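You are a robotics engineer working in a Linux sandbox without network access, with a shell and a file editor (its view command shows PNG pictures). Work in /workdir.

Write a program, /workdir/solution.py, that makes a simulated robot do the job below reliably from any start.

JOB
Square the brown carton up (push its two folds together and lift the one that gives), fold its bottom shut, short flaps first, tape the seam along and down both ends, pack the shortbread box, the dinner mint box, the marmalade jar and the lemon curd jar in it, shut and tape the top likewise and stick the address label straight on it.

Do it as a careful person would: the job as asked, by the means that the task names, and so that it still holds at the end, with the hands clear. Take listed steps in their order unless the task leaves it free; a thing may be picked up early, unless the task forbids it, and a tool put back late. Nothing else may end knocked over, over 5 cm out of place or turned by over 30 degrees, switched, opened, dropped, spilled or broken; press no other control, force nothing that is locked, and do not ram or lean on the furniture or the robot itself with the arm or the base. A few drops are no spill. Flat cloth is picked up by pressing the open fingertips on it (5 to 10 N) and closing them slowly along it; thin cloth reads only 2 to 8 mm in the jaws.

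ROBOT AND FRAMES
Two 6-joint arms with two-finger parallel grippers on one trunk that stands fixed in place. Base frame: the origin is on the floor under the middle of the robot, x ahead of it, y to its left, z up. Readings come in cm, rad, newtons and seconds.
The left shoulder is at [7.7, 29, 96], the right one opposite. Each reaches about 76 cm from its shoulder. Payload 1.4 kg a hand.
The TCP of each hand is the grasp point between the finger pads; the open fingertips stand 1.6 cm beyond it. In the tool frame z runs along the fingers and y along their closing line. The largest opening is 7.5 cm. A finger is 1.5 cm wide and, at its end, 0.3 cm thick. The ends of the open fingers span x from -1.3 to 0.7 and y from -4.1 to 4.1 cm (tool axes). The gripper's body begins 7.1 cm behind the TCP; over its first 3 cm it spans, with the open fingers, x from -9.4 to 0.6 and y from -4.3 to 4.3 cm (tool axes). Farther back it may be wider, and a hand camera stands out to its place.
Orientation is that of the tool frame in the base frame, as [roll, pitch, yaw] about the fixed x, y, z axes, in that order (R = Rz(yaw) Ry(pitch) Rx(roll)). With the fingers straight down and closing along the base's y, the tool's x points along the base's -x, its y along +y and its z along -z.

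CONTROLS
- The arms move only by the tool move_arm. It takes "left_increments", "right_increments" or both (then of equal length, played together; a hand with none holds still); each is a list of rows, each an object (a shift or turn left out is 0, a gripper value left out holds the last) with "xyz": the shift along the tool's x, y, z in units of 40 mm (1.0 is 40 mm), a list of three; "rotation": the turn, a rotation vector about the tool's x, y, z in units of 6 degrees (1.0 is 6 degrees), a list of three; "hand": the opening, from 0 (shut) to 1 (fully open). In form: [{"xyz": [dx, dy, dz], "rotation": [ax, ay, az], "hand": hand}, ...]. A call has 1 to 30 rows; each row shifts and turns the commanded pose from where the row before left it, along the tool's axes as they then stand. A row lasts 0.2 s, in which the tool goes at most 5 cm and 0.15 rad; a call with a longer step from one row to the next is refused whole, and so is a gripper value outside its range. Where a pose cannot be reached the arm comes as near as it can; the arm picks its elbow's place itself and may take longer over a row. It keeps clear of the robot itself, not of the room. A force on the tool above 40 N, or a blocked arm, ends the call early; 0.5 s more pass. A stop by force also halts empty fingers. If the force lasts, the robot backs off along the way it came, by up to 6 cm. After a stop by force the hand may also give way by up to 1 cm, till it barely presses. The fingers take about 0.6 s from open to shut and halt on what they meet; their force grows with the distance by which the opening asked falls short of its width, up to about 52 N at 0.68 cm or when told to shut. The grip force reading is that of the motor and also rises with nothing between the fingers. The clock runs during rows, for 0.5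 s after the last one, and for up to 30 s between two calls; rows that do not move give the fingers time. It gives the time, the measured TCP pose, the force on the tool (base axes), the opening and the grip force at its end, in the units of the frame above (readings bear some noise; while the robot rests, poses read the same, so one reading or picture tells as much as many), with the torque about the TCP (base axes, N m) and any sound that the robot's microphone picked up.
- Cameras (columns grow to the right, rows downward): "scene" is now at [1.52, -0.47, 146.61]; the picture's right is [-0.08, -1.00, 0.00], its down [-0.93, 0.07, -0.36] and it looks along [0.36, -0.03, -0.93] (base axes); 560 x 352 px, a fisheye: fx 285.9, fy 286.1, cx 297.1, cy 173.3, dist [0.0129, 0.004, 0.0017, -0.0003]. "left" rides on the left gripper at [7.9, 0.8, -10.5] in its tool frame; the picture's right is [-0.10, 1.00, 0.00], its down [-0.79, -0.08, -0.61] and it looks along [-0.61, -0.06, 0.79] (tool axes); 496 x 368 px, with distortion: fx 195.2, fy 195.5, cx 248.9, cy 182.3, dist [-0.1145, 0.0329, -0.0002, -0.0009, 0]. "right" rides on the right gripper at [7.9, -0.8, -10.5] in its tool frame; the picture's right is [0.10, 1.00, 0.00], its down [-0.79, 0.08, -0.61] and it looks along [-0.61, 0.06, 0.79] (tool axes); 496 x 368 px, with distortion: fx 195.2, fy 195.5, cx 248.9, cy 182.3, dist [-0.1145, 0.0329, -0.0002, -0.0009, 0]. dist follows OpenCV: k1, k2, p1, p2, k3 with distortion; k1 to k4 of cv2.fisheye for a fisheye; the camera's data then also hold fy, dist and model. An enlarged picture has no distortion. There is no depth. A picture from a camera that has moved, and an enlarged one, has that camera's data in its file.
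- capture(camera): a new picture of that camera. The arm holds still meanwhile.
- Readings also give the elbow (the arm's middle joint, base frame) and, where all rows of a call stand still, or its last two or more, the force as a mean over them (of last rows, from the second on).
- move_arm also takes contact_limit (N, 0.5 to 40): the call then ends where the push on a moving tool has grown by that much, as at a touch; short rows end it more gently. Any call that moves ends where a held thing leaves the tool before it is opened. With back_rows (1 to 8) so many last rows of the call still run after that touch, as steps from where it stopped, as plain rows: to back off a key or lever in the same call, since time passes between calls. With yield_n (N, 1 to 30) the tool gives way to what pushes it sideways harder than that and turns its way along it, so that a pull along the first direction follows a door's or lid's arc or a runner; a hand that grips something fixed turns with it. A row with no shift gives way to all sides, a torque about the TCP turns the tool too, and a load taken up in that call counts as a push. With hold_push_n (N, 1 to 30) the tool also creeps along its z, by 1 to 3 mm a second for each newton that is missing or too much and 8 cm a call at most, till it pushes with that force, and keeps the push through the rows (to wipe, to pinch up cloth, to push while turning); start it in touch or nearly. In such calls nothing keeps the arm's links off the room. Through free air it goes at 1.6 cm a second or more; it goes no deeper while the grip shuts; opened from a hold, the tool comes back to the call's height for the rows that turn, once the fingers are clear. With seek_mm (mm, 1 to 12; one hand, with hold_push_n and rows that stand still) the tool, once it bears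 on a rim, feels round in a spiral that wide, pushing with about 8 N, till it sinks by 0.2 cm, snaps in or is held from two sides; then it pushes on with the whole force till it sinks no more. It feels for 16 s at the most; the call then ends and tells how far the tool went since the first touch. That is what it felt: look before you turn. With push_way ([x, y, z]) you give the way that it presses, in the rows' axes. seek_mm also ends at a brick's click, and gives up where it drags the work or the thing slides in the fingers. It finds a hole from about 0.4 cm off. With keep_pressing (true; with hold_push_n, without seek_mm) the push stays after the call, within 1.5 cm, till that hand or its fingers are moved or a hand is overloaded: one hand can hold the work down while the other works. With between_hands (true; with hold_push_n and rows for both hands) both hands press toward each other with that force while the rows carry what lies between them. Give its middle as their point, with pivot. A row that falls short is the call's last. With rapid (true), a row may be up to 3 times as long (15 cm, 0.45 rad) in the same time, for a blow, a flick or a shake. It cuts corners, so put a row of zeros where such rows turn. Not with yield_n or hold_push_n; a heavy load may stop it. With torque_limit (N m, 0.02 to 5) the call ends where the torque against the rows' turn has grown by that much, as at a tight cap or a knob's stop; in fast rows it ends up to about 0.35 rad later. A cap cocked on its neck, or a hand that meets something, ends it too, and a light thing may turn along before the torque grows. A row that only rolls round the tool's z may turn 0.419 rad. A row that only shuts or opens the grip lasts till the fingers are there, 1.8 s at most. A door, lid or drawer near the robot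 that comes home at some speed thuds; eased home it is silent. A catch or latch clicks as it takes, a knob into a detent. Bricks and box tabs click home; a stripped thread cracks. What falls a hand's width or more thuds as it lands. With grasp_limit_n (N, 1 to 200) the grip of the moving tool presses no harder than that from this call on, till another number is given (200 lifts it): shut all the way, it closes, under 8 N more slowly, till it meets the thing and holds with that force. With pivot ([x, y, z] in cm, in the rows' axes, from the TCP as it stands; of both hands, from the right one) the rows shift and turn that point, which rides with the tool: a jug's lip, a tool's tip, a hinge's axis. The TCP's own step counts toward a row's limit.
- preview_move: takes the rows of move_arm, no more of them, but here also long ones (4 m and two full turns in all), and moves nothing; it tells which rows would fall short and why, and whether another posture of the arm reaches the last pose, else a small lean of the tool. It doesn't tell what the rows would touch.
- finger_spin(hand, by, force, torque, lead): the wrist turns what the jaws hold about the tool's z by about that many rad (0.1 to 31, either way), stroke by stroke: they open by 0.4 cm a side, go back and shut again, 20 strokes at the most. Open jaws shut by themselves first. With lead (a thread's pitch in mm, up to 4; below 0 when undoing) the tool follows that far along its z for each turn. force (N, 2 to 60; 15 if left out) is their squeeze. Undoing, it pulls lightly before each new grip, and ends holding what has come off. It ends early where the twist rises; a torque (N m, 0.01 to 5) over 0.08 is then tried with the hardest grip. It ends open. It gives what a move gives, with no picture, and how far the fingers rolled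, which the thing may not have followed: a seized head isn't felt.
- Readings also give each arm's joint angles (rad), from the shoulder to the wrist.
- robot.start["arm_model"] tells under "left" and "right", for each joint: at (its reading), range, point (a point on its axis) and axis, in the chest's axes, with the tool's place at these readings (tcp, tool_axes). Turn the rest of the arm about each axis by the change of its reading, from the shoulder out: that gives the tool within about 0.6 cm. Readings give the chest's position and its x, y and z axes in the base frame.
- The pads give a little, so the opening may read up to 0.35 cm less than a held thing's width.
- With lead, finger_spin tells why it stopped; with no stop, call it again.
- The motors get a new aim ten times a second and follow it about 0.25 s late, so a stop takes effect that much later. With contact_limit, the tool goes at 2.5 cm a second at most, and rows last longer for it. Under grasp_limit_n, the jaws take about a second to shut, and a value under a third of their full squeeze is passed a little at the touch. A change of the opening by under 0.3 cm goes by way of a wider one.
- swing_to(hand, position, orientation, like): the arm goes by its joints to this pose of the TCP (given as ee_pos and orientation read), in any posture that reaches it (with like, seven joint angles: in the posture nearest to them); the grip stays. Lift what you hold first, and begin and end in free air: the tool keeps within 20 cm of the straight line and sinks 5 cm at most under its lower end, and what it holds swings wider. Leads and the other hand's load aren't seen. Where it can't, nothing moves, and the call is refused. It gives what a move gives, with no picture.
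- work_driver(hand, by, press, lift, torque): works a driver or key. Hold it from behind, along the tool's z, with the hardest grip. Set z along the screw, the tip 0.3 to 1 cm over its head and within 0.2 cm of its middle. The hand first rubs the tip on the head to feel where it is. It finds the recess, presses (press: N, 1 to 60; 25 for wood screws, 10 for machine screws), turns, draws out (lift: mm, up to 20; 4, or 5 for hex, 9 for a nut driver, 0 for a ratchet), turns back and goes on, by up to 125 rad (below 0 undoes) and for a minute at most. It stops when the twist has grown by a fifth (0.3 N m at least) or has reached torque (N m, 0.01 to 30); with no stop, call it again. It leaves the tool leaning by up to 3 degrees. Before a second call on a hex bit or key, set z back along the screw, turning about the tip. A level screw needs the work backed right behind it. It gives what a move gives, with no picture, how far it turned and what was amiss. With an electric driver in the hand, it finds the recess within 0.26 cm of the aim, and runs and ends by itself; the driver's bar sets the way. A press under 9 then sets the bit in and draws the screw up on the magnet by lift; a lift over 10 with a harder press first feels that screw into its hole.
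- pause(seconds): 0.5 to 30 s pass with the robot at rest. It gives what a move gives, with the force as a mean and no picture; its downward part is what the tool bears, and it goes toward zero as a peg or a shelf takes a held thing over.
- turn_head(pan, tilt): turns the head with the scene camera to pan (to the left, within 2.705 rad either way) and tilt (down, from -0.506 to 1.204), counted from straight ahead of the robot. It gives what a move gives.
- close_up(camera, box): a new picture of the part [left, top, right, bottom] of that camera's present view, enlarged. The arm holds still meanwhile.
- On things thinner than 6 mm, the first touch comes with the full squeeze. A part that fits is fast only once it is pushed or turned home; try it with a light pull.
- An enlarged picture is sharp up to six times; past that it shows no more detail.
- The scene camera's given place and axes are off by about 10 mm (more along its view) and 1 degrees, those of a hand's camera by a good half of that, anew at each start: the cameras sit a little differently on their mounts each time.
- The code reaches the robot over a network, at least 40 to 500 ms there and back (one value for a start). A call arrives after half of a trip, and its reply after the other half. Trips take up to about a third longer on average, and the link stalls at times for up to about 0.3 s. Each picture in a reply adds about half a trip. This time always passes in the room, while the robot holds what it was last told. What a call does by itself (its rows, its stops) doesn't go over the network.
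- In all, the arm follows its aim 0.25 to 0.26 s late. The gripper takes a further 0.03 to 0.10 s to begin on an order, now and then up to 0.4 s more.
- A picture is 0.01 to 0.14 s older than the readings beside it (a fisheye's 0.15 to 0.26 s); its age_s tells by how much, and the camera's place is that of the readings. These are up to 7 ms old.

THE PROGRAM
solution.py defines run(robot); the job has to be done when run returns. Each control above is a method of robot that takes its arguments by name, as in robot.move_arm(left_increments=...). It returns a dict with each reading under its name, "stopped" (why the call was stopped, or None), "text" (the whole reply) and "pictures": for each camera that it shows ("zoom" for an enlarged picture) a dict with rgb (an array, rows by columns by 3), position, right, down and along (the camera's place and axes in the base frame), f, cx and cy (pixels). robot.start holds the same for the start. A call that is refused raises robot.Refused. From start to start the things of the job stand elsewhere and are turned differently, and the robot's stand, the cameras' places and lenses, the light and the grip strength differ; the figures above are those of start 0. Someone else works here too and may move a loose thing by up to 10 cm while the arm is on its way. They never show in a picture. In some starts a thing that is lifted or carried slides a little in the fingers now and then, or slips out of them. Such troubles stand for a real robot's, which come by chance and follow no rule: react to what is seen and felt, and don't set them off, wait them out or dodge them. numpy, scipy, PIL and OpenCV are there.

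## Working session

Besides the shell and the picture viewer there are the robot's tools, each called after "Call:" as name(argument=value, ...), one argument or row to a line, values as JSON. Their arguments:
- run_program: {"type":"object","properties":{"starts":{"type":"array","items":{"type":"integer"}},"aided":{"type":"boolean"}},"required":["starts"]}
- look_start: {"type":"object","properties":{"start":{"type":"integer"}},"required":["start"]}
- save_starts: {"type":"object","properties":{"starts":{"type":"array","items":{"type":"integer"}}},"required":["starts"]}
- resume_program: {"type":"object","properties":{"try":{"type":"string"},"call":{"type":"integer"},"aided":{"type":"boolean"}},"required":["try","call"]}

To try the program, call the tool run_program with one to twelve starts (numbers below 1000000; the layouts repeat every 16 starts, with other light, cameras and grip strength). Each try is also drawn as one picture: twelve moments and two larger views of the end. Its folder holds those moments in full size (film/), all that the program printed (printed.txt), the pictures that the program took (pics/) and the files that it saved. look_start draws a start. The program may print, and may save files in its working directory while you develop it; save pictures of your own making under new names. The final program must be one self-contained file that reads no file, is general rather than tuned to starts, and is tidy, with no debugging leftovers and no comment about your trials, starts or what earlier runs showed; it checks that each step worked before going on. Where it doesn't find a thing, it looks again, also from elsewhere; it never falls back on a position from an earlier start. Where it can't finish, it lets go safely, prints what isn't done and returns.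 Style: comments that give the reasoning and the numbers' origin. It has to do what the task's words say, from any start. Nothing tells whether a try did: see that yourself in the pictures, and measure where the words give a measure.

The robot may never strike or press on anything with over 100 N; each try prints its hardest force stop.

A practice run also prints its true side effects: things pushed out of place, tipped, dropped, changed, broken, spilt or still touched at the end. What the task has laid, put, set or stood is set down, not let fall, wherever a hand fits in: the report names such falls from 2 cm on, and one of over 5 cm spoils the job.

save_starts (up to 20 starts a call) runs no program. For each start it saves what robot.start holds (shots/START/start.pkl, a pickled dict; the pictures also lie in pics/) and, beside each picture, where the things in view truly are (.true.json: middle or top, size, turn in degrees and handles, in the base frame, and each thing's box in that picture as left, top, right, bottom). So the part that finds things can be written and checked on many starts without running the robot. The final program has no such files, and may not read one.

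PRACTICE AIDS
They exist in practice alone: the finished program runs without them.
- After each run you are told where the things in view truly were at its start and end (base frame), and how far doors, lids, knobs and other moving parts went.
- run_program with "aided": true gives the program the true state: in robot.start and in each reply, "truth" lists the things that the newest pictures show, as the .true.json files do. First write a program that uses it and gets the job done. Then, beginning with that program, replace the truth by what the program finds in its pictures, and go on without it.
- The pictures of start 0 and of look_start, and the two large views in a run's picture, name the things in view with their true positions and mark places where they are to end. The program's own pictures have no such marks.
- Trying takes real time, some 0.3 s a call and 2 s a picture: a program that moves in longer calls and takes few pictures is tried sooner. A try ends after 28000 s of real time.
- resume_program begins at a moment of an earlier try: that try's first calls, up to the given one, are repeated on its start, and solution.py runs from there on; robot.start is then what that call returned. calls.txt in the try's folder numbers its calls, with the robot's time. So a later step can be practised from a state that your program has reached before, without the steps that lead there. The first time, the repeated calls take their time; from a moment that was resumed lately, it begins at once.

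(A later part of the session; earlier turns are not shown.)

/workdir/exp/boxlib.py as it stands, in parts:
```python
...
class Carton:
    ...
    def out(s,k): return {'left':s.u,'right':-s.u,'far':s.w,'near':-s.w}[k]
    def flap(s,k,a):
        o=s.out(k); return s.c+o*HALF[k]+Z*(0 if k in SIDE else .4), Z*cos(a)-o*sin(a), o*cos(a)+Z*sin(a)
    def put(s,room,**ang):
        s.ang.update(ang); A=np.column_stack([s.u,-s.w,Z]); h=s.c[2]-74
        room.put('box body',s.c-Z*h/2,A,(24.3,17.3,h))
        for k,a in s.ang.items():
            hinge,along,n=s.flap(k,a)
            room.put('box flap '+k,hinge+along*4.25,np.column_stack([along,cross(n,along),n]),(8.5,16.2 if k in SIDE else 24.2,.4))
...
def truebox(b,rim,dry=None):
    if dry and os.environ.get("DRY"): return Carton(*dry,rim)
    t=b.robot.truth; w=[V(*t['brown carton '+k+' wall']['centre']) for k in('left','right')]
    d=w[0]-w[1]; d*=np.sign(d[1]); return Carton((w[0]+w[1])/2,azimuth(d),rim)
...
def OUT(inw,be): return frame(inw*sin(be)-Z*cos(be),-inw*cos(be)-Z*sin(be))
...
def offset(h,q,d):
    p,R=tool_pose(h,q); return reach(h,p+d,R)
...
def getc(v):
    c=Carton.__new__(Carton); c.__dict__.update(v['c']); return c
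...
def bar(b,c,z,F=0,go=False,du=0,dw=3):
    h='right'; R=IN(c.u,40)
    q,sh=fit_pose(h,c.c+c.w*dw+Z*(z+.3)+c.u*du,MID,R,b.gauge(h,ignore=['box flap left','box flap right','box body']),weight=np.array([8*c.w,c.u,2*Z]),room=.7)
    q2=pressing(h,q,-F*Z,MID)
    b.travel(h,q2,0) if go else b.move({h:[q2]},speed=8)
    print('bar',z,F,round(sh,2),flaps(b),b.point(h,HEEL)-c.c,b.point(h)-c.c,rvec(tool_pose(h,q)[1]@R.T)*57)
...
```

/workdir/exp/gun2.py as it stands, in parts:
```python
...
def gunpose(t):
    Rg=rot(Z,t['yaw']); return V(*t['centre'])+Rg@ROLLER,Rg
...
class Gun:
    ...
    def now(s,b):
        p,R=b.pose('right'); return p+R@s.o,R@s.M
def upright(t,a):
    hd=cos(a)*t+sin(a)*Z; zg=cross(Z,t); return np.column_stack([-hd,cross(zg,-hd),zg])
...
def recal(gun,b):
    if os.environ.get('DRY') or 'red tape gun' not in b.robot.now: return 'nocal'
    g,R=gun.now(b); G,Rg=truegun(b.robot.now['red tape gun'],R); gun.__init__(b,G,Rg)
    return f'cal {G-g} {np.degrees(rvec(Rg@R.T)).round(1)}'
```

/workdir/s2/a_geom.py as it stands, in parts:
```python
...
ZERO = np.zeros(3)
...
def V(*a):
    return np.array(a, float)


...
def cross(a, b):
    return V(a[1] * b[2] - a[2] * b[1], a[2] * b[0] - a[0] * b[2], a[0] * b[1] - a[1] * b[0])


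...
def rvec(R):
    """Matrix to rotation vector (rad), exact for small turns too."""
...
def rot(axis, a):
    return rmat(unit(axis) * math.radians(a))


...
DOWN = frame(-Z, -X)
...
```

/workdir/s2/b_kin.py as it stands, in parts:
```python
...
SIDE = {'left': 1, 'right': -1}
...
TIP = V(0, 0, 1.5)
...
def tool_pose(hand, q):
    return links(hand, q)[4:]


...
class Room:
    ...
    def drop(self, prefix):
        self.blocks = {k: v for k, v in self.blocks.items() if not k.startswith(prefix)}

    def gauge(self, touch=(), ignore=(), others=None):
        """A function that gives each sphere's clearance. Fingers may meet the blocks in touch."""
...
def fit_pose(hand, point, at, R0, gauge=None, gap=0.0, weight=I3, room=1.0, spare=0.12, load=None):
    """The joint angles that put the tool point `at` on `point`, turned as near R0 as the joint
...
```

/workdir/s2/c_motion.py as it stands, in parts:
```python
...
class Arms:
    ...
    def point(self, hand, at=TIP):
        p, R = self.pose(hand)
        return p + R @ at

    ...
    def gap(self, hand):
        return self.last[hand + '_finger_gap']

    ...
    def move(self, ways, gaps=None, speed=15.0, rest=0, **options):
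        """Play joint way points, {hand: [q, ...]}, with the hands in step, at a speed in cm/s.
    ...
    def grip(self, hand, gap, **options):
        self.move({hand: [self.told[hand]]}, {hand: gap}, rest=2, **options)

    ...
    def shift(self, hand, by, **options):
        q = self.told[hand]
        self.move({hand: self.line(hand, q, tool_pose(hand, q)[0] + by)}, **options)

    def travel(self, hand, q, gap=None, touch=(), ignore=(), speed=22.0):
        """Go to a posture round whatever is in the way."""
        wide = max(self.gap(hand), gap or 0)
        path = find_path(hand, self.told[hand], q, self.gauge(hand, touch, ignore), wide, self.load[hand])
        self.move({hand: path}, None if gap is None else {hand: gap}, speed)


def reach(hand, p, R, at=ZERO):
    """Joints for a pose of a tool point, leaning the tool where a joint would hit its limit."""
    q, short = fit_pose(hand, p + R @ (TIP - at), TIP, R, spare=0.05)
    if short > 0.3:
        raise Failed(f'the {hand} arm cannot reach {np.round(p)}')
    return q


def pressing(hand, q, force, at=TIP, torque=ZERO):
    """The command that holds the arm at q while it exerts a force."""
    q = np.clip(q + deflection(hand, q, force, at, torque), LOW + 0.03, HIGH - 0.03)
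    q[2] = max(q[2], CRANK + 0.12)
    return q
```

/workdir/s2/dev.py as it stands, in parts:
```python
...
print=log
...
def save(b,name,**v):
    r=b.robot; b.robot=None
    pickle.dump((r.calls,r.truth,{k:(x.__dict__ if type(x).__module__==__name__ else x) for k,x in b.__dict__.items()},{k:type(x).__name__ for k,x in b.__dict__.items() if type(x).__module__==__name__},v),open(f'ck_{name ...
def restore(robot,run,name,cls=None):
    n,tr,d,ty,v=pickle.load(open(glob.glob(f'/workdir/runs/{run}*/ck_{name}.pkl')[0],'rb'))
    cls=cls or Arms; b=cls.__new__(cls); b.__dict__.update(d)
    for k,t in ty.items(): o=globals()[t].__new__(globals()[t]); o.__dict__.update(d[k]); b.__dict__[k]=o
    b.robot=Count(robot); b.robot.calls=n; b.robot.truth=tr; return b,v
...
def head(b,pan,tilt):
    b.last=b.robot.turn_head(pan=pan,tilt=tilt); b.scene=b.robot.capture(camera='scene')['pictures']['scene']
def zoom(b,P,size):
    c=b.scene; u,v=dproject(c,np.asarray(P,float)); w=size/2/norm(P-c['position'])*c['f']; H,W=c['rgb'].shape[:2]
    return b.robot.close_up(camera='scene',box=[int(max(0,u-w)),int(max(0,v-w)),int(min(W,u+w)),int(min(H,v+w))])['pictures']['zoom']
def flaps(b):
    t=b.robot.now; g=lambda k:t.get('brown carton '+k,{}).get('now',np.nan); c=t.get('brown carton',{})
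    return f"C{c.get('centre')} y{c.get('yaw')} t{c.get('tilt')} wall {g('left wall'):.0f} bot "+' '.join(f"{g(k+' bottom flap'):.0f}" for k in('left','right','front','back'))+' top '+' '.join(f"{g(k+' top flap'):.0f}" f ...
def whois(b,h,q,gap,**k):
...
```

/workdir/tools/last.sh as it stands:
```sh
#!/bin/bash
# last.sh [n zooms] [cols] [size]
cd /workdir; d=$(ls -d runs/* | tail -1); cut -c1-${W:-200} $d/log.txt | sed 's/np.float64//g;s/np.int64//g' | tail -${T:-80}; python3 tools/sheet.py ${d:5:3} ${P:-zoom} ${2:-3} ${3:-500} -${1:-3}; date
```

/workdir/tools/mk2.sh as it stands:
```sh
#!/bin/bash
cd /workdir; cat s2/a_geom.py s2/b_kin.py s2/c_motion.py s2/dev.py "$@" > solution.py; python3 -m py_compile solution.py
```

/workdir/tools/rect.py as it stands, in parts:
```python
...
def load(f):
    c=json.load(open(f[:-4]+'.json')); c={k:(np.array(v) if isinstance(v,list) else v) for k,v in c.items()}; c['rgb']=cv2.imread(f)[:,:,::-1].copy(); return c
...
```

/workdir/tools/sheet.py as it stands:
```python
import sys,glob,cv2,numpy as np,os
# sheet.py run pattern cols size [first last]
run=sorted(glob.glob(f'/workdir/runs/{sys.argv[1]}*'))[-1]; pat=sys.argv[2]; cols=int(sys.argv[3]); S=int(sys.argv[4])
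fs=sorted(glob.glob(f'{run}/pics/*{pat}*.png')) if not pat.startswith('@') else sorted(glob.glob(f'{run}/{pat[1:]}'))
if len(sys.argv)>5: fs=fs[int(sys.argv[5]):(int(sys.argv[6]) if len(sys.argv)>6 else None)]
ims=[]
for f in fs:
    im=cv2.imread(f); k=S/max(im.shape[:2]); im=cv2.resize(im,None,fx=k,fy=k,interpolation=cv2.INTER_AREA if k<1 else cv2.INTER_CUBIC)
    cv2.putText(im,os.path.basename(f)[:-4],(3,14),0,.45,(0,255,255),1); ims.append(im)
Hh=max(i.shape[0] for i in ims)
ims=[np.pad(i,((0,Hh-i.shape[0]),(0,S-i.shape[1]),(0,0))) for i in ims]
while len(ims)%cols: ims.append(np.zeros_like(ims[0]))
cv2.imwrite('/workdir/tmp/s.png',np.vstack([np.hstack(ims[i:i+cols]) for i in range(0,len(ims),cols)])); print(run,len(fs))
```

```bash
cd /workdir; tools/last.sh 4 4 480
```

```text
[47.53  0.77 76.2 ] [[-0.01  0.03 -1.  ]
 [ 0.19 -0.98 -0.04]
 [-0.98 -0.19 -0.  ]] [19.74  4.12  1.13] [[ 1.    0.05  0.07]
 [ 0.05 -1.   -0.03]
 [ 0.07  0.04 -1.  ]]
up 3 100 got [-0.33 -0.38 -0.86] [-2.   0.8  0.3] F [0.8, 0.3, -1.1] 2.18 cal [-0.01 -0.14 -0.17] [-0.6  0.3 -0.7] []
go 3 125 got [-0.55  0.04  0.2 ] [-0.2  0.8  0.5] F [1.3, 1.2, -3.9] 2.18 cal [-0.38  0.35  0.23] [ 1.4  0.3 -0.1] []
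go 2 148 got [ 0.12 -0.25  1.17] [-1.   0.9 -0.4] F [-1.7, 0.9, -1.6] 2.18 cal [ 0.22 -0.03  0.26] [ 0.1  1.3 -1.2] []
touch 0 148 got [ 0.66 -0.07  3.29] [ 0.  -4.1  1.4] F [-6.5, 0.6, 5.5] 2.18 cal [-0.03 -0.1   0.18] [ 0.1 -0.6  0.2] []
press 0 148 got [0.39 0.1  2.73] [-2.5 -4.6  2.7] F [-3.0, 0.3, 10.4] 2.2 cal [-0.32  0.37  0.54] [0.7 1.3 0.5] []
roll 0 140 got [ 1.5  -2.34  0.17] [-6.9 -4.2  0.1] F [0.0, -0.9, 9.8] 2.2 cal [ 0.12 -0.61 -0.24] [-1.   0.7 -0.8] []
roll 0 125 got [ 0.08 -0.53 -0.11] [-0.2 -0.   0.1] F [4.8, -1.0, 2.3] 2.2 cal [-0.04  0.12 -0.02] [ 1.  -0.3  0.7] []
roll 0 110 got [ 0.56 -0.84 -0.32] [-1.7 -0.3 -0.9] F [0.7, -0.5, 4.7] 2.2 cal [ 0.31 -0.26 -0.31] [-0.9 -0.1 -0.6] []
up 5 110 got [-0.55 -0.35 -1.17] [-2.1 -0.2  3.3] F [-3.8, -2.7, -5.4] 2.18 cal [-0.47 -0.27 -0.62] [-0.7 -0.5  2.6] []
go 4 70 got [ 0.75  0.39 -0.15] [-1.9 -1.  -0.4] F [-0.1, 1.3, -9.1] 2.18 cal [ 0.63  0.63 -0.29] [-0.  -1.6 -1.4] []
touch 0 70 got [-0.01 -0.51  0.56] [-2.2  0.9  2.4] F [-0.5, 0.5, -1.0] 2.18 cal [-0.14 -0.24  0.14] [-0.5  0.7  1.7] []
press 0 70 got [-0.84 -0.74 -0.23] [-2.1  1.  -1.1] F [-0.4, 0.1, 3.8] 2.18 cal [0.35 0.04 0.15] [ 0.1 -1.2 -1.9] []
roll 0 70 got [-1.33 -2.87 -0.02] [-4.3  3.   0.7] F [-1.0, -2.5, 4.5] 2.18 cal [-0.13 -0.49  0.16] [-0.4  1.1  1.8] []
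roll 0 70 got [-0.8  -3.76 -0.08] [-6.8  1.2 -3.3] F [-0.4, -2.5, 8.2] 2.18 cal [ 0.36 -0.23  0.03] [-0.5 -1.2 -1.6] []
roll 0 70 got [-1.16 -3.09  0.07] [-6.   2.  -0.8] F [-0.4, -2.7, 8.8] 2.18 cal [-0.04  0.1   0.03] [0.2 0.2 0.4] []
roll 0 100 got [-0.15 -1.79 -0.02] [-3.3  0.7 -1. ] F [0.3, 0.6, 5.2] 2.18 cal [-0.19  0.17  0.38] [ 0.6  0.4 -0.3] []
STOP 20 stopped in row 20 (right hand): the arm was blocked; the commanded pose is now the measured one
stopped in row 20 (right hand): the arm was blocked; the commanded pose is now the measured one
roll 0 100 got [ 0.15 -0.77 -0.08] [ 0.3 -1.1 -0. ] F [-2.2, -2.5, 1.5] 2.2 cal [-0.07  0.3  -0.09] [ 0.6 -0.3  1.5] []
STOP 21 stopped in row 14 (right hand): the arm was blocked; the commanded pose is now the measured one
stopped in row 14 (right hand): the arm was blocked; the commanded pose is now the measured one
roll 0 100 got [ 0.72 -3.49 -0.21] [-3.2 -0.8 -3.5] F [-1.5, -2.5, 2.7] 2.18 cal [ 0.12 -0.18 -0.09] [-0.3 -0.2 -0.1] []
up 5 110 got [-1.75 -0.35 -1.88] [-4.2  4.1 -0. ] F [-0.4, 0.5, -5.8] 2.18 cal [-0.28  0.09 -0.24] [-0.5  1.  -1.7] []
time: 118.2
left_ee_pos: [47.73, 10.86, 75.97]
left_orientation: [-2.859, -0.035, 3.136]
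left_force: [-1.3, 0.4, -0.5]
left_torque: [-0.05, 0.0, -0.02]
left_finger_gap: 0.0
left_grasp_force: 0.0
left_joint angles: [0.302, 1.072, 0.0, 1.124, 0.895, 1.292, 0.309]
left_elbow: [30.02, 22.49, 108.62]
right_ee_pos: [47.77, -9.05, 98.38]
right_orientation: [2.067, 1.31, 2.089]
right_force: [-0.4, 0.5, -5.8]
right_torque: [0.02, -0.1, -0.04]
right_finger_gap: 2.18
right_grasp_force: 52.1
right_joint angles: [0.642, 0.143, 0.0, 2.374, -0.799, 2.171, 0.314]
right_elbow: [10.6, -26.51, 122.08]
right joints allow a turn about the tool's z of: [1.745, -2.269]
chest position: [0.02, -0.01, 96.01]
chest axes: [[1.0, 0.0, -0.0001], [0.0, 1.0, 0.0], [0.0001, 0.0, 1.0]]
head pan, tilt: [-0.201, 0.899]
stops so far: 7, the hardest at 40 N
/workdir/runs/028_start0 4
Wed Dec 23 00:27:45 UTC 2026
```

View /workdir/tmp/s.png

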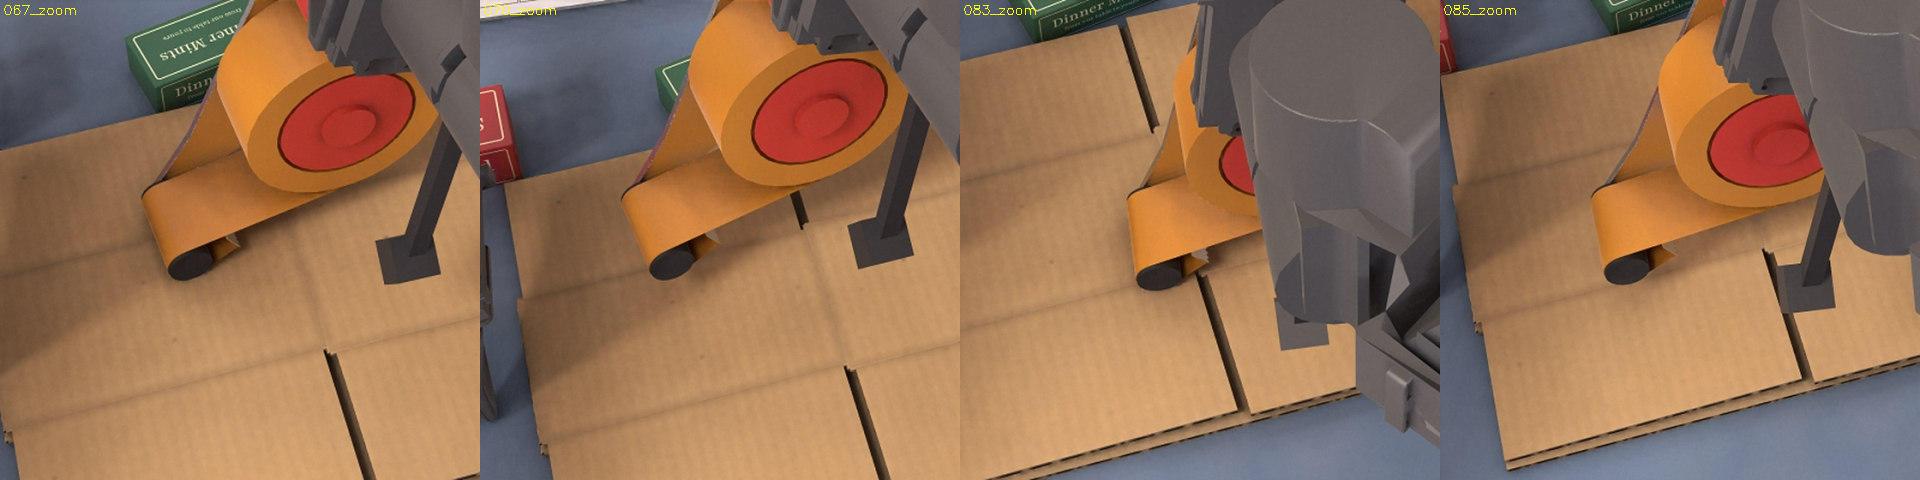

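```bash
cd /workdir; cat >> exp/boxlib.py <<'E'
def both(b,c,qs,go,gap,speed=10,rest=0,touch=()):
    if go:
        for h in qs: b.travel(h,qs[h],gap,touch=touch)
    else: b.move({h:[q] for h,q in qs.items()},{h:gap for h in qs},speed=speed,rest=rest)
def short(b,c,a,r=6,off=.35,F=0,gap=7.5,go=False,rest=0):
    w={}; c.put(b.room,left=a,right=a); info=[]
    for h in SIDE:
        hinge,along,n=c.flap(h,a); p=hinge+r*along+off*n; E=V(0,0,1.7)
        R=OUT(-c.out(h),np.interp(a,[0,90,150],[55,42,25]))
        q,sh=fit_pose(h,p,E,R,None,gap,np.array([n,c.w,8*along]))
        w[h]=pressing(h,q,-F*n,E); info.append((round(sh,2),whois(b,h,q,gap,touch=['box flap '+h,'box body'])[0]))
    both(b,c,w,go,gap,rest=rest); print('short',a,F,flaps(b),info)
def longf(b,c,a,r=6.5,off=.45,F=0,go=False,rest=0,du=2,be=50,who=(('left','near'),('right','far'))):
    w={}; c.put(b.room,near=a,far=a); info=[]; P={}
    for h,k in who:
        hinge,along,n=c.flap(k,a); p=P[h]=hinge+r*along+off*n+c.out(h)*du
        R=rot(cross(Z,c.out(k)),20)@OUT(-c.out(h),be)
        q,sh=fit_pose(h,p,TIP,R,b.room.gauge(touch=['box flap','box body']),0)
        w[h]=pressing(h,q,-F*n); info.append((round(sh,2),(rvec(tool_pose(h,q)[1]@R.T)*57).round()))
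    info.append(whois(b,'left',w['left'],0,touch=['box'],other=w['right'])[0])
    both(b,c,w,go,0,rest=rest); print('long',a,F,flaps(b),[b.point(h)-P[h] for h in P],info)
def straddle(b,c,z,F=0,gap=7.5,du=7,be=40,go=False,dw=0):
    h='left'; R=OUT(-c.u,be); p=c.c+c.u*du+Z*(z+.7)+c.w*dw
    q,sh=fit_pose(h,p,TIP,R,b.gauge(h,touch=['box']),gap,np.array([8*c.u,c.w,3*Z]))
    both(b,c,{h:pressing(h,q,-F*Z)},go,gap); print('straddle',z,F,round(sh,2),flaps(b),b.point(h)-p)
E
cat > exp/e25.py <<'E'
def run(robot):
    b,v=restore(robot,'024','bar'); c=getc(v)
    bar(b,c,8,dw=-3); c=truebox(b,92.6,((41,-14),110)); c.put(b.room,left=69,right=57)
    short(b,c,55,off=2.5,go=True); short(b,c,90,F=3); short(b,c,115,F=4.5); short(b,c,135,F=5,r=6.3,rest=25); short(b,c,100,F=1); short(b,c,70,off=1.5); short(b,c,50,off=4)
    c.put(b.room,left=90,right=90); c=truebox(b,92.6,((41,-14),110)); c.put(b.room,left=90,right=90)
    zoom(b,c.c,45); save(b,'short',c=c.__dict__)
    longf(b,c,0,off=3,go=True); longf(b,c,0,off=1)
    for a,F in((10,5),(30,6),(50,6),(70,7)): longf(b,c,a,F=F)
    longf(b,c,90,F=9,r=5,du=3,rest=10); zoom(b,c.c,45)
    longf(b,c,65,F=1,r=5.5,du=3); longf(b,c,35,off=2.5,du=5)
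    c.put(b.room,near=48,far=48); zoom(b,c.c,45); save(b,'long',c=c.__dict__)
    # gun
    h='right'; G,Rg=gunpose({'centre':[51.4,-41.6,76.9],'yaw':10}); H=G+Rg@V(-22,3.3,0)
    b.room.drop('red tape')
    b.travel('left',offset('left',b.told['left'],c.u*10+Z*3))
    b.travel(h,reach(h,H+Z*8,Rg@DOWN),5.2); b.shift(h,-8.5*Z,speed=10); b.grip(h,0); gun=Gun(b,G,Rg); print(b.gap(h))
    G2=V(51,-38,76.9); R2=rot(Z,60)
    b.move({h:[gun.q(G+Z*3,Rg),gun.q(G2+Z*3,R2),gun.q(G2,R2)]},speed=12); b.move({h:[gun.q(G2,R2,w=0)]}); b.load[h]=None; b.grip(h,5.2); b.shift(h,Z*9)
    head(b,-.45,1.1); print(b.robot.now.get('red tape gun'))
    G,Rg=(G2,R2) if os.environ.get('DRY') else gunpose(b.robot.now['red tape gun'])
    H=G+Rg@V(-20.5,3.3,0); Rr=Rg@rot(Y,-20)@rot(Z,180)@DOWN
    q,sh=fit_pose(h,H-.5*Z,ZERO,Rr); print(sh,q,rvec(tool_pose(h,q)[1]@Rr.T))
    b.travel(h,reach(h,H+Z*8,Rr)); b.shift(h,-8.5*Z,speed=10); b.grip(h,0); gun=Gun(b,G,Rg); print(b.gap(h))
    b.move({h:[gun.q(G+Z*10,Rg)]}); print(recal(gun,b))
    S=c.c-c.u*19+Z*4
    b.travel(h,gun.q(S,upright(c.u,110))); head(b,-.3,1.1); print(recal(gun,b)); zoom(b,S,50)
    straddle(b,c,9,go=True); straddle(b,c,4,4); straddle(b,c,2,10); straddle(b,c,0,16,gap=5); zoom(b,c.c,45)
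    save(b,'hold',c=c.__dict__,gun=gun.__dict__)
E
tools/mk2.sh exp/boxlib.py exp/gun2.py exp/e25.py; python3 tools/dry2.py 0; cat tmp/log.txt | sed 's/np.float64//g;s/np.int64//g;s/C\[.*top 0 nan 1 nan//' | cut -c1-220
```

```text
dry ok 86 s 38 calls
bar 8 0 0.0  [-0.78 -6.5   9.29] [-4.69  4.64 10.16] [ 0.32 -0.9  -0.2 ]
short 55 0  [((0.0), (2.6, 'box flap far', '11')), ((0.01), (2.0, 'box flap near', '8'))]
short 90 3  [((0.0), (1.8, 'box flap far', '13')), ((0.0), (1.4, 'box flap near', '13'))]
short 115 4.5  [((0.0), (1.7, 'box flap far', '15')), ((0.0), (1.7, 'box flap far', '31'))]
short 135 5  [((0.0), (1.7, 'box flap far', '15')), ((0.0), (1.7, 'box flap far', '31'))]
short 100 1  [((0.0), (1.8, 'box flap far', '13')), ((0.0), (1.6, 'box flap near', '13'))]
short 70 0  [((0.0), (1.8, 'box flap far', '13')), ((0.0), (1.8, 'box flap near', '13'))]
short 50 0  [((0.0), (3.2, 'box flap far', '7')), ((0.01), (2.4, 'box flap near', '8'))]
== ckpt short call 79 t 28.4
long 0 0  [array([ 0.2 ,  0.02, -0.12]), array([ 0.22, -0.16,  1.57])] [((0.0), array([-0.,  0.,  0.])), ((0.0), array([  7., -18., -22.])), (4.2, 'box flap near', '56')]
long 0 0  [array([ 0.2 ,  0.02, -0.13]), array([ 0.22, -0.15,  1.51])] [((0.0), array([ 0., -0.,  0.])), ((0.0), array([  5., -18., -20.])), (3.4, 'box flap near', '56')]
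long 10 5  [array([ 2.75,  2.01, -0.36]), array([-2.04, -0.65,  0.69])] [((0.0), array([-0., -0.,  0.])), ((0.0), array([  4., -18., -19.])), (2.9, 'box flap near', '45')]
long 30 6  [array([ 2.31,  2.88, -2.06]), array([-2.18, -1.02, -0.17])] [((0.0), array([0., 0., 0.])), ((0.0), array([  3., -17., -18.])), (2.4, 'box flap near', '46')]
long 50 6  [array([ 1.03,  3.07, -3.51]), array([-2.1 , -1.21, -0.58])] [((0.0), array([-0., -0., -0.])), ((0.0), array([  1., -16., -16.])), (2.2, 'box flap near', '46')]
long 70 7  [array([-0.59,  3.51, -5.25]), array([-1.24, -1.29, -1.13])] [((0.0), array([-0., -0., -0.])), ((0.0), array([  0., -14., -14.])), (1.9, 'box flap near', '47')]
long 90 9  [array([-2.92,  4.14, -7.11]), array([ 0.18, -1.26, -1.92])] [((0.0), array([-0., -0., -0.])), ((0.0), array([ -0., -14., -13.])), (0.3, 'box flap near', '45')]
long 65 1  [array([ 0.15,  0.51, -0.87]), array([ 0.02, -0.16,  0.92])] [((0.0), array([0., 0., 0.])), ((0.0), array([  0., -15., -15.])), (4.9, 'box flap near', '56')]
long 35 0  [array([ 0.19,  0.03, -0.13]), array([ 0.2 , -0.15,  1.33])] [((0.0), array([-0., -0., -0.])), ((0.0), array([  3., -20., -21.])), (6.2, 'box flap near', '47')]
== ckpt long call 91 t 47.6
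0.0
None
0.0 [-0.88  0.9   1.53  0.84  1.24  1.19] [-0. -0.  0.]
0.0
nocal
nocal
straddle 9 0 0.0  [ 0.19  0.04 -0.16]
straddle 4 4 0.0  [-0.79  1.26 -2.5 ]
straddle 2 10 0.0  [-2.56  3.42 -5.64]
straddle 0 16 0.0  [-4.67  5.91 -8.28]
== ckpt hold call 114 t 86.0
```

Call:
resume_program(
  try="024_start0",
  call=69,
  aided=true,
)

```text
start 0: the program crashed; ended at 152 s after 33 calls; force stops 0; side effects: none; picture: runs/029_start0/film.png
truly, at the start (base frame, cm): shortbread box middle [65.5, 14.0, 75.8], turned 95.0 degrees; brown carton inside top [43.0, 0.0, 82.8], turned -90.0 degrees; dinner mint box middle [66.2, -5.2, 75.5], turned 116.0 degrees; marmalade jar middle [49.9, 34.3, 77.0], turned 111.0 degrees; lemon curd jar middle [41.6, 35.6, 77.0], turned -94.0 degrees; address label middle [68.5, -23.5, 81.5], turned -90.0 degrees; brown carton left bottom flap middle [38.5, 3.5, 74.9], turned to 0.0 degrees (shut 90.0, open 0.0); brown carton front bottom flap middle [38.1, 0.0, 74.2], turned to 0.0 degrees (shut 90.0, open 0.0); brown carton left wall middle [47.5, 3.5, 74.9], turned to 2.0 degrees (shut 90.0, open 0.0); red tape gun middle [51.4, -41.6, 76.9], turned 10.0 degrees; brown carton right bottom flap middle [38.5, -20.5, 74.5], turned to -0.0 degrees (shut 90.0, open 0.0); brown carton left top flap middle [56.5, 3.5, 74.9], turned to 0.0 degrees (shut 90.0, open 0.0); brown carton back bottom flap middle [38.1, -17.0, 75.2], turned to 0.0 degrees (shut 90.0, open 0.0); brown carton back wall middle [47.5, -17.0, 75.2], turned to 178.0 degrees (shut 90.0, open 0.0); microwave timer dial middle [58.0, 46.6, 100.7], turned to 0.0 degrees (shut 0.0, open 300.0); microwave power dial middle [58.0, 46.6, 110.4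], turned to 180.0 degrees (shut 0.0, open 180.0)
truly, at the end (base frame, cm): brown carton middle [32.5, -16.0, 87.6], turned -48.0 degrees; shortbread box middle [65.5, 14.0, 75.8], turned 95.0 degrees; brown carton inside top [38.9, -10.1, 92.1], turned -48.0 degrees; dinner mint box middle [66.2, -5.2, 75.5], turned 116.0 degrees; address label middle [68.5, -23.5, 81.5], turned -90.0 degrees; red tape gun middle [39.1, -45.1, 76.9], turned 52.0 degrees; brown carton left bottom flap middle [33.7, -4.6, 91.7], turned to 97.6 degrees (shut 90.0, open 0.0); brown carton left wall middle [30.9, -1.4, 87.6], turned to 87.7 degrees (shut 90.0, open 0.0); brown carton front bottom flap middle [32.4, -16.1, 97.0], turned to -1.5 degrees (shut 90.0, open 0.0); brown carton back bottom flap middle [45.8, -4.7, 97.0], turned to -1.3 degrees (shut 90.0, open 0.0); brown carton back wall middle [45.8, -4.8, 87.6], turned to 92.3 degrees (shut 90.0, open 0.0); brown carton left top flap middle [30.9, -1.4, 78.7], turned to 0.0 degrees (shut 90.0, open 0.0); brown carton right bottom flap middle [44.6, -16.1, 91.7], turned to 97.8 degrees (shut 90.0, open 0.0); brown carton right wall middle [47.3, -19.4, 87.6], turned to 87.7 degrees (shut 90.0, open 0.0); brown carton right top flap middle [47.4, -19.5, 78.7], turned to -1.2 degrees (shut 90.0, open 0.0); brown carton front top flap middle [32.6, -15.9, 78.3], turned to 1.6 degrees (shut 90.0, open 0.0)
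truly, parts that move: brown carton left bottom flap turns from 90 (shut) to 0 (open) degrees: 0 at the start, 0 to 155.9 on the way, 97.6 at the end; brown carton front bottom flap turns from 90 (shut) to 0 (open) degrees: 0 at the start, -6.8 to 0 on the way, -1.5 at the end; brown carton left wall turns from 90 (shut) to 0 (open) degrees: 2 at the start, 2 to 91.9 on the way, 87.7 at the end; brown carton right bottom flap turns from 90 (shut) to 0 (open) degrees: -0 at the start, -0 to 144.9 on the way, 97.8 at the end; brown carton left top flap turns from 90 (shut) to 0 (open) degrees: 0 at the start, 0 to 0 on the way, 0 at the end; brown carton back bottom flap turns from 90 (shut) to 0 (open) degrees: 0 at the start, -4.4 to 0 on the way, -1.3 at the end; brown carton back wall turns from 90 (shut) to 0 (open) degrees: 178 at the start, 88.2 to 178 on the way, 92.3 at the end; microwave timer dial turns from 0 (shut) to 300 (open) degrees: 0 at the start, 0 to 0 on the way, 0 at the end
Traceback (most recent call last):
  File "solution.py", line 582, in run
    b.travel(h,reach(h,H+Z*8,Rr)); b.shift(h,-8.5*Z,speed=10); b.grip(h,0); gun=Gun(b,G,Rg); print(b.gap(h))
    ~~~~~~~~^^^^^^^^^^^^^^^^^^^^^
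  File "solution.py", line 352, in travel
    self.move({hand: path}, None if gap is None else {hand: gap}, speed)
    ~~~~~~~~~^^^^^^^^^^^^^^^^^^^^^^^^^^^^^^^^^^^^^^^^^^^^^^^^^^^^^^^^^^^
  File "solution.py", line 331, in move
    raise Stopped(self.last['stopped'] or 'a pose is out of reach')
<run_path>.Stopped: stopped in row 24 (right hand): the arm was blocked (forearm on something outside); the commanded pose is now the measured one
```

```bash
cd /workdir; tools/last.sh 5 3 520
```

```text
bar 8 0 0.0 C[33.1, -17.2, 87.6] y-70.0 t90 wall 91 bot 69 57 -0 -1 top 0 nan 1 1 [-1.   -6.46  8.02] [-4.96  4.69  8.49] [ 0.32 -0.9  -0.2 ]
short 55 0 C[33.1, -17.2, 87.6] y-70.0 t90 wall 91 bot 69 57 -0 -1 top 0 nan 1 1 [((0.0), (2.2, 'arm', '((21), (16))')), ((0.01), (2.0, 'box flap near', '8'))]
short 90 3 C[32.8, -16.4, 87.6] y-70.0 t90 wall 88 bot 104 88 -0 -1 top 0 nan 0 1 [((0.0), (1.8, 'box flap far', '13')), ((0.0), (1.3, 'box flap near', '13'))]
short 115 4.5 C[32.9, -16.3, 87.6] y-70.0 t90 wall 88 bot 134 117 -0 -1 top 0 nan -0 2 [((0.0), (1.7, 'box flap far', '15')), ((0.0), (1.7, 'box flap far', '31'))]
short 135 5 C[32.9, -16.3, 87.6] y-70.0 t90 wall 88 bot 156 145 -0 -1 top 0 nan -0 2 [((0.0), (1.7, 'box flap far', '15')), ((0.0), (1.7, 'box flap far', '31'))]
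short 100 1 C[32.9, -16.3, 87.6] y-70.0 t90 wall 88 bot 115 107 -0 -1 top 0 nan 0 1 [((0.0), (1.8, 'box flap far', '13')), ((0.0), (1.5, 'box flap near', '13'))]
short 70 0 C[32.9, -16.3, 87.6] y-70.0 t90 wall 88 bot 98 99 -0 -1 top 0 nan 0 1 [((0.0), (1.8, 'box flap far', '13')), ((0.0), (1.8, 'box flap near', '13'))]
short 50 0 C[32.9, -16.3, 87.6] y-70.0 t90 wall 88 bot 98 99 -0 -1 top 0 nan 0 1 [((0.0), (3.2, 'box flap far', '7')), ((0.01), (2.4, 'box flap near', '8'))]
== ckpt short call 79 t 110.7
long 0 0 C[33.3, -16.0, 87.6] y-52.0 t89 wall 88 bot 93 90 -7 -4 top nan -1 1 1 [array([ 1.16, -0.26,  2.03]), array([-0.71, -0.18,  0.12])] [((0.0), array([0., 0., 0.])), ((0.0), 
long 0 0 C[33.2, -16.0, 87.6] y-52.0 t89 wall 88 bot 93 88 -2 -1 top nan -1 2 1 [array([ 0.38, -0.31,  1.58]), array([ 0.22,  0.  , -0.36])] [((0.0), array([-0., -0., -0.])), ((0.0
long 10 5 C[33.3, -16.0, 87.6] y-51.0 t90 wall 88 bot 93 88 -1 -1 top 0 -1 2 nan [array([ 2.44,  2.  , -0.12]), array([-1.99, -0.34, -0.93])] [((0.0), array([-0., -0., -0.])), ((0.
long 30 6 C[33.3, -16.0, 87.6] y-51.0 t90 wall 88 bot 93 88 -1 -1 top 0 -1 2 nan [array([ 2.  ,  2.77, -1.59]), array([-2.49, -0.81, -1.78])] [((0.0), array([-0., -0.,  0.])), ((0.
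long 50 6 C[33.3, -16.0, 87.6] y-51.0 t90 wall 88 bot 93 88 -1 -1 top 0 nan 2 1 [array([ 0.82,  2.98, -2.94]), array([-2.43, -1.18, -1.96])] [((0.0), array([-0., -0., -0.])), ((0.0
long 70 7 C[33.3, -15.9, 87.6] y-51.0 t90 wall 88 bot 104 86 -1 -1 top 0 nan 2 1 [array([-0.51,  2.96, -4.14]), array([-1.56, -1.3 , -2.14])] [((0.0), array([ 0.,  0., -0.])), ((0.
long 90 9 C[32.8, -15.8, 87.6] y-49.0 t90 wall 88 bot 131 109 -2 -1 top 0 -1 2 nan [array([-1.69,  3.45, -5.63]), array([-0.61, -0.96, -1.98])] [((0.0), array([-0., -0.,  0.])), ((
long 65 1 C[32.5, -16.0, 87.6] y-48.0 t90 wall 88 bot 98 98 -2 -1 top 0 -1 2 nan [array([ 0.07,  0.93, -1.15]), array([-0.12, -0.19, -0.67])] [((0.0), array([-0.,  0., -0.])), ((0.
long 35 0 C[32.5, -16.0, 87.6] y-48.0 t90 wall 88 bot 98 98 -2 -1 top 0 -1 2 nan [array([ 0.16,  0.01, -0.32]), array([-0.04, -0.13,  0.01])] [((0.0), array([ 0.,  0., -0.])), ((0.
== ckpt long call 91 t 129.3
2.18
{'name': 'red tape gun', 'centre': [39.1, -45.1, 76.9], 'size': [30.7, 12.5, 5.8], 'yaw': 52.0, 'tilt': 0, 'foot_top_z': [74.0, 79.8], 'handles': [[34.7, -53.6, 76.9]]}
0.0 [-0.87  0.76  1.81  0.65  1.23  1.35] [ 0. -0. -0.]
STOP 102 stopped in row 24 (right hand): the arm was blocked (forearm on something outside); the commanded pose is now the measured one
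/workdir/runs/029_start0 4
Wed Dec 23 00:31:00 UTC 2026
```

View /workdir/tmp/s.png

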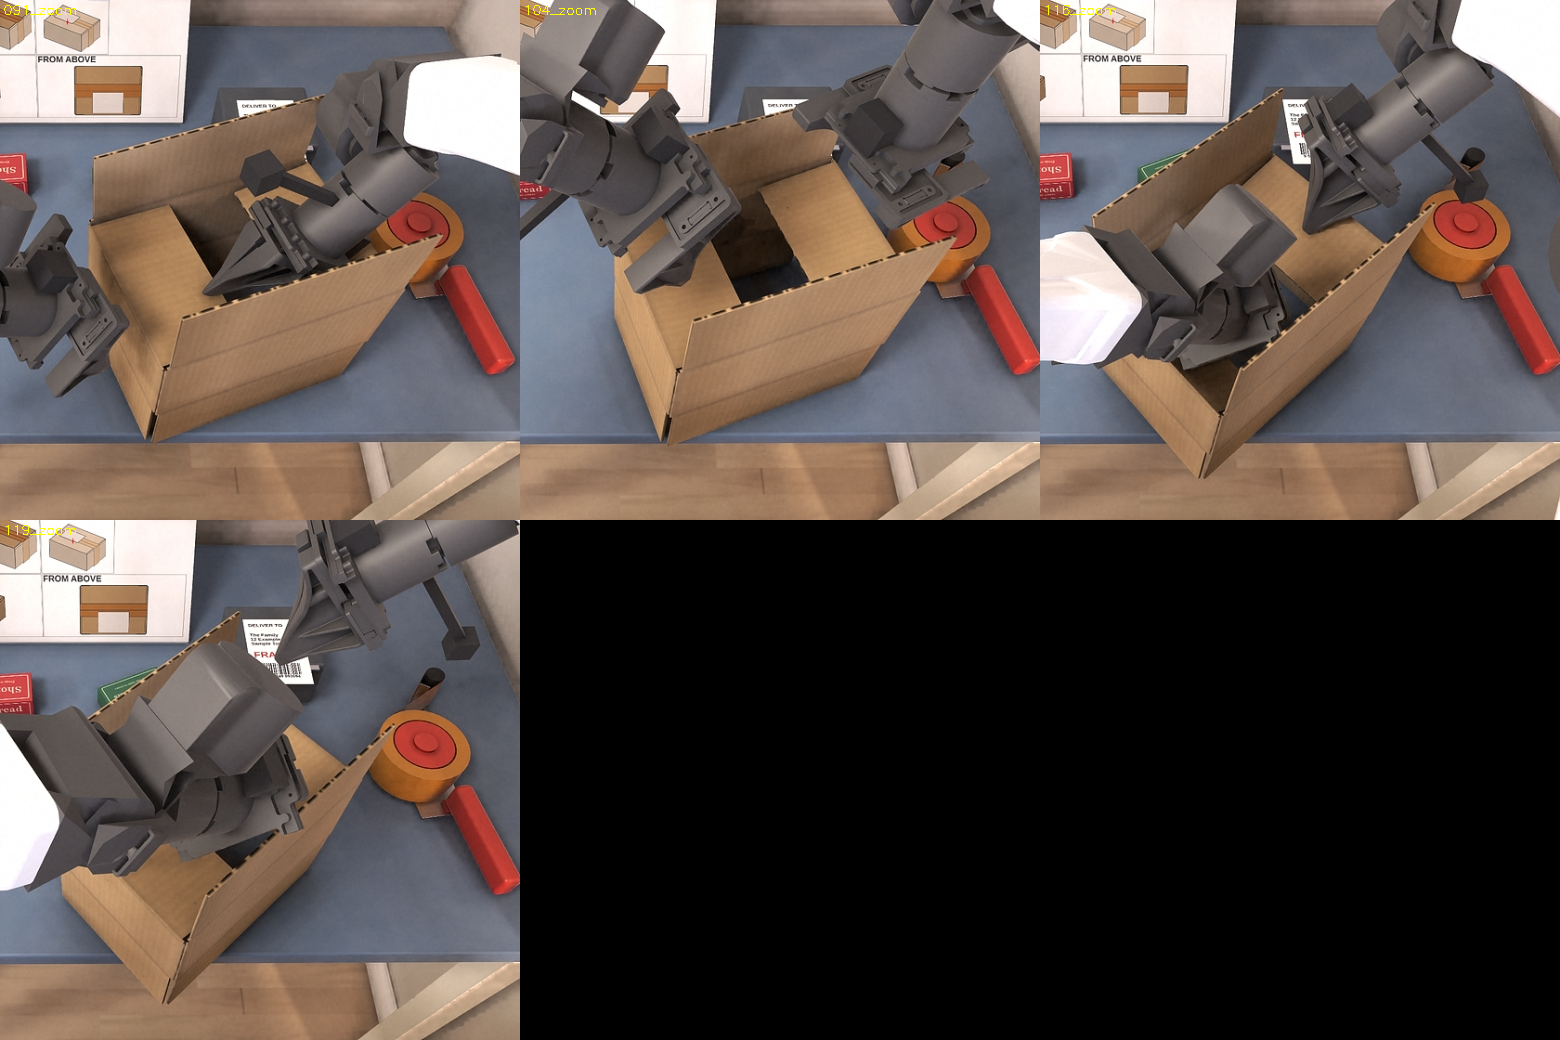

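```bash
cd /workdir; f=$(ls runs/029*/pics/*scene.png | tail -1); echo $f; python3 - "$f" <<'E'
import sys,cv2,json,numpy as np
f=sys.argv[1]; im=cv2.imread(f); c=json.load(open(f[:-3]+'json')); print(c)
im=cv2.resize(im,None,fx=2.5,fy=2.5,interpolation=cv2.INTER_CUBIC)
def pr(P):
    d=np.array(P)-c['position']; x,y,z=d@c['right'],d@c['down'],d@c['along']; k=c['dist']
    r=np.hypot(x,y); t=np.arctan2(r,z); s=t*(1+k[0]*t**2+k[1]*t**4+k[2]*t**6+k[3]*t**8)/r
    return int(2.5*(c['cx']+c['f']*x*s)),int(2.5*(c['cy']+c['fy']*y*s))
for y,z,col in((-58,74,(0,255,0)),(-60,0,(0,255,255)),(-70,0,(255,0,255))):
    for x in range(-10,95,4): cv2.circle(im,pr((x,y,z)),2,col,-1)
cv2.imwrite('tmp/s.png',im)
E
```

```text
runs/029_start0/pics/131_scene.png
{'position': [1.73, -3.0, 147.28], 'right': [-0.4334, -0.9012, 0.0003], 'down': [-0.8027, 0.3859, -0.4547], 'along': [0.4097, -0.1973, -0.8906], 'f': 285.9, 'cx': 297.1, 'cy': 173.3, 'fy': 286.1, 'dist': [0.0129, 0.004, 0.0017, -0.0003], 'model': 'fisheye', 'age_s': 0.187}
```

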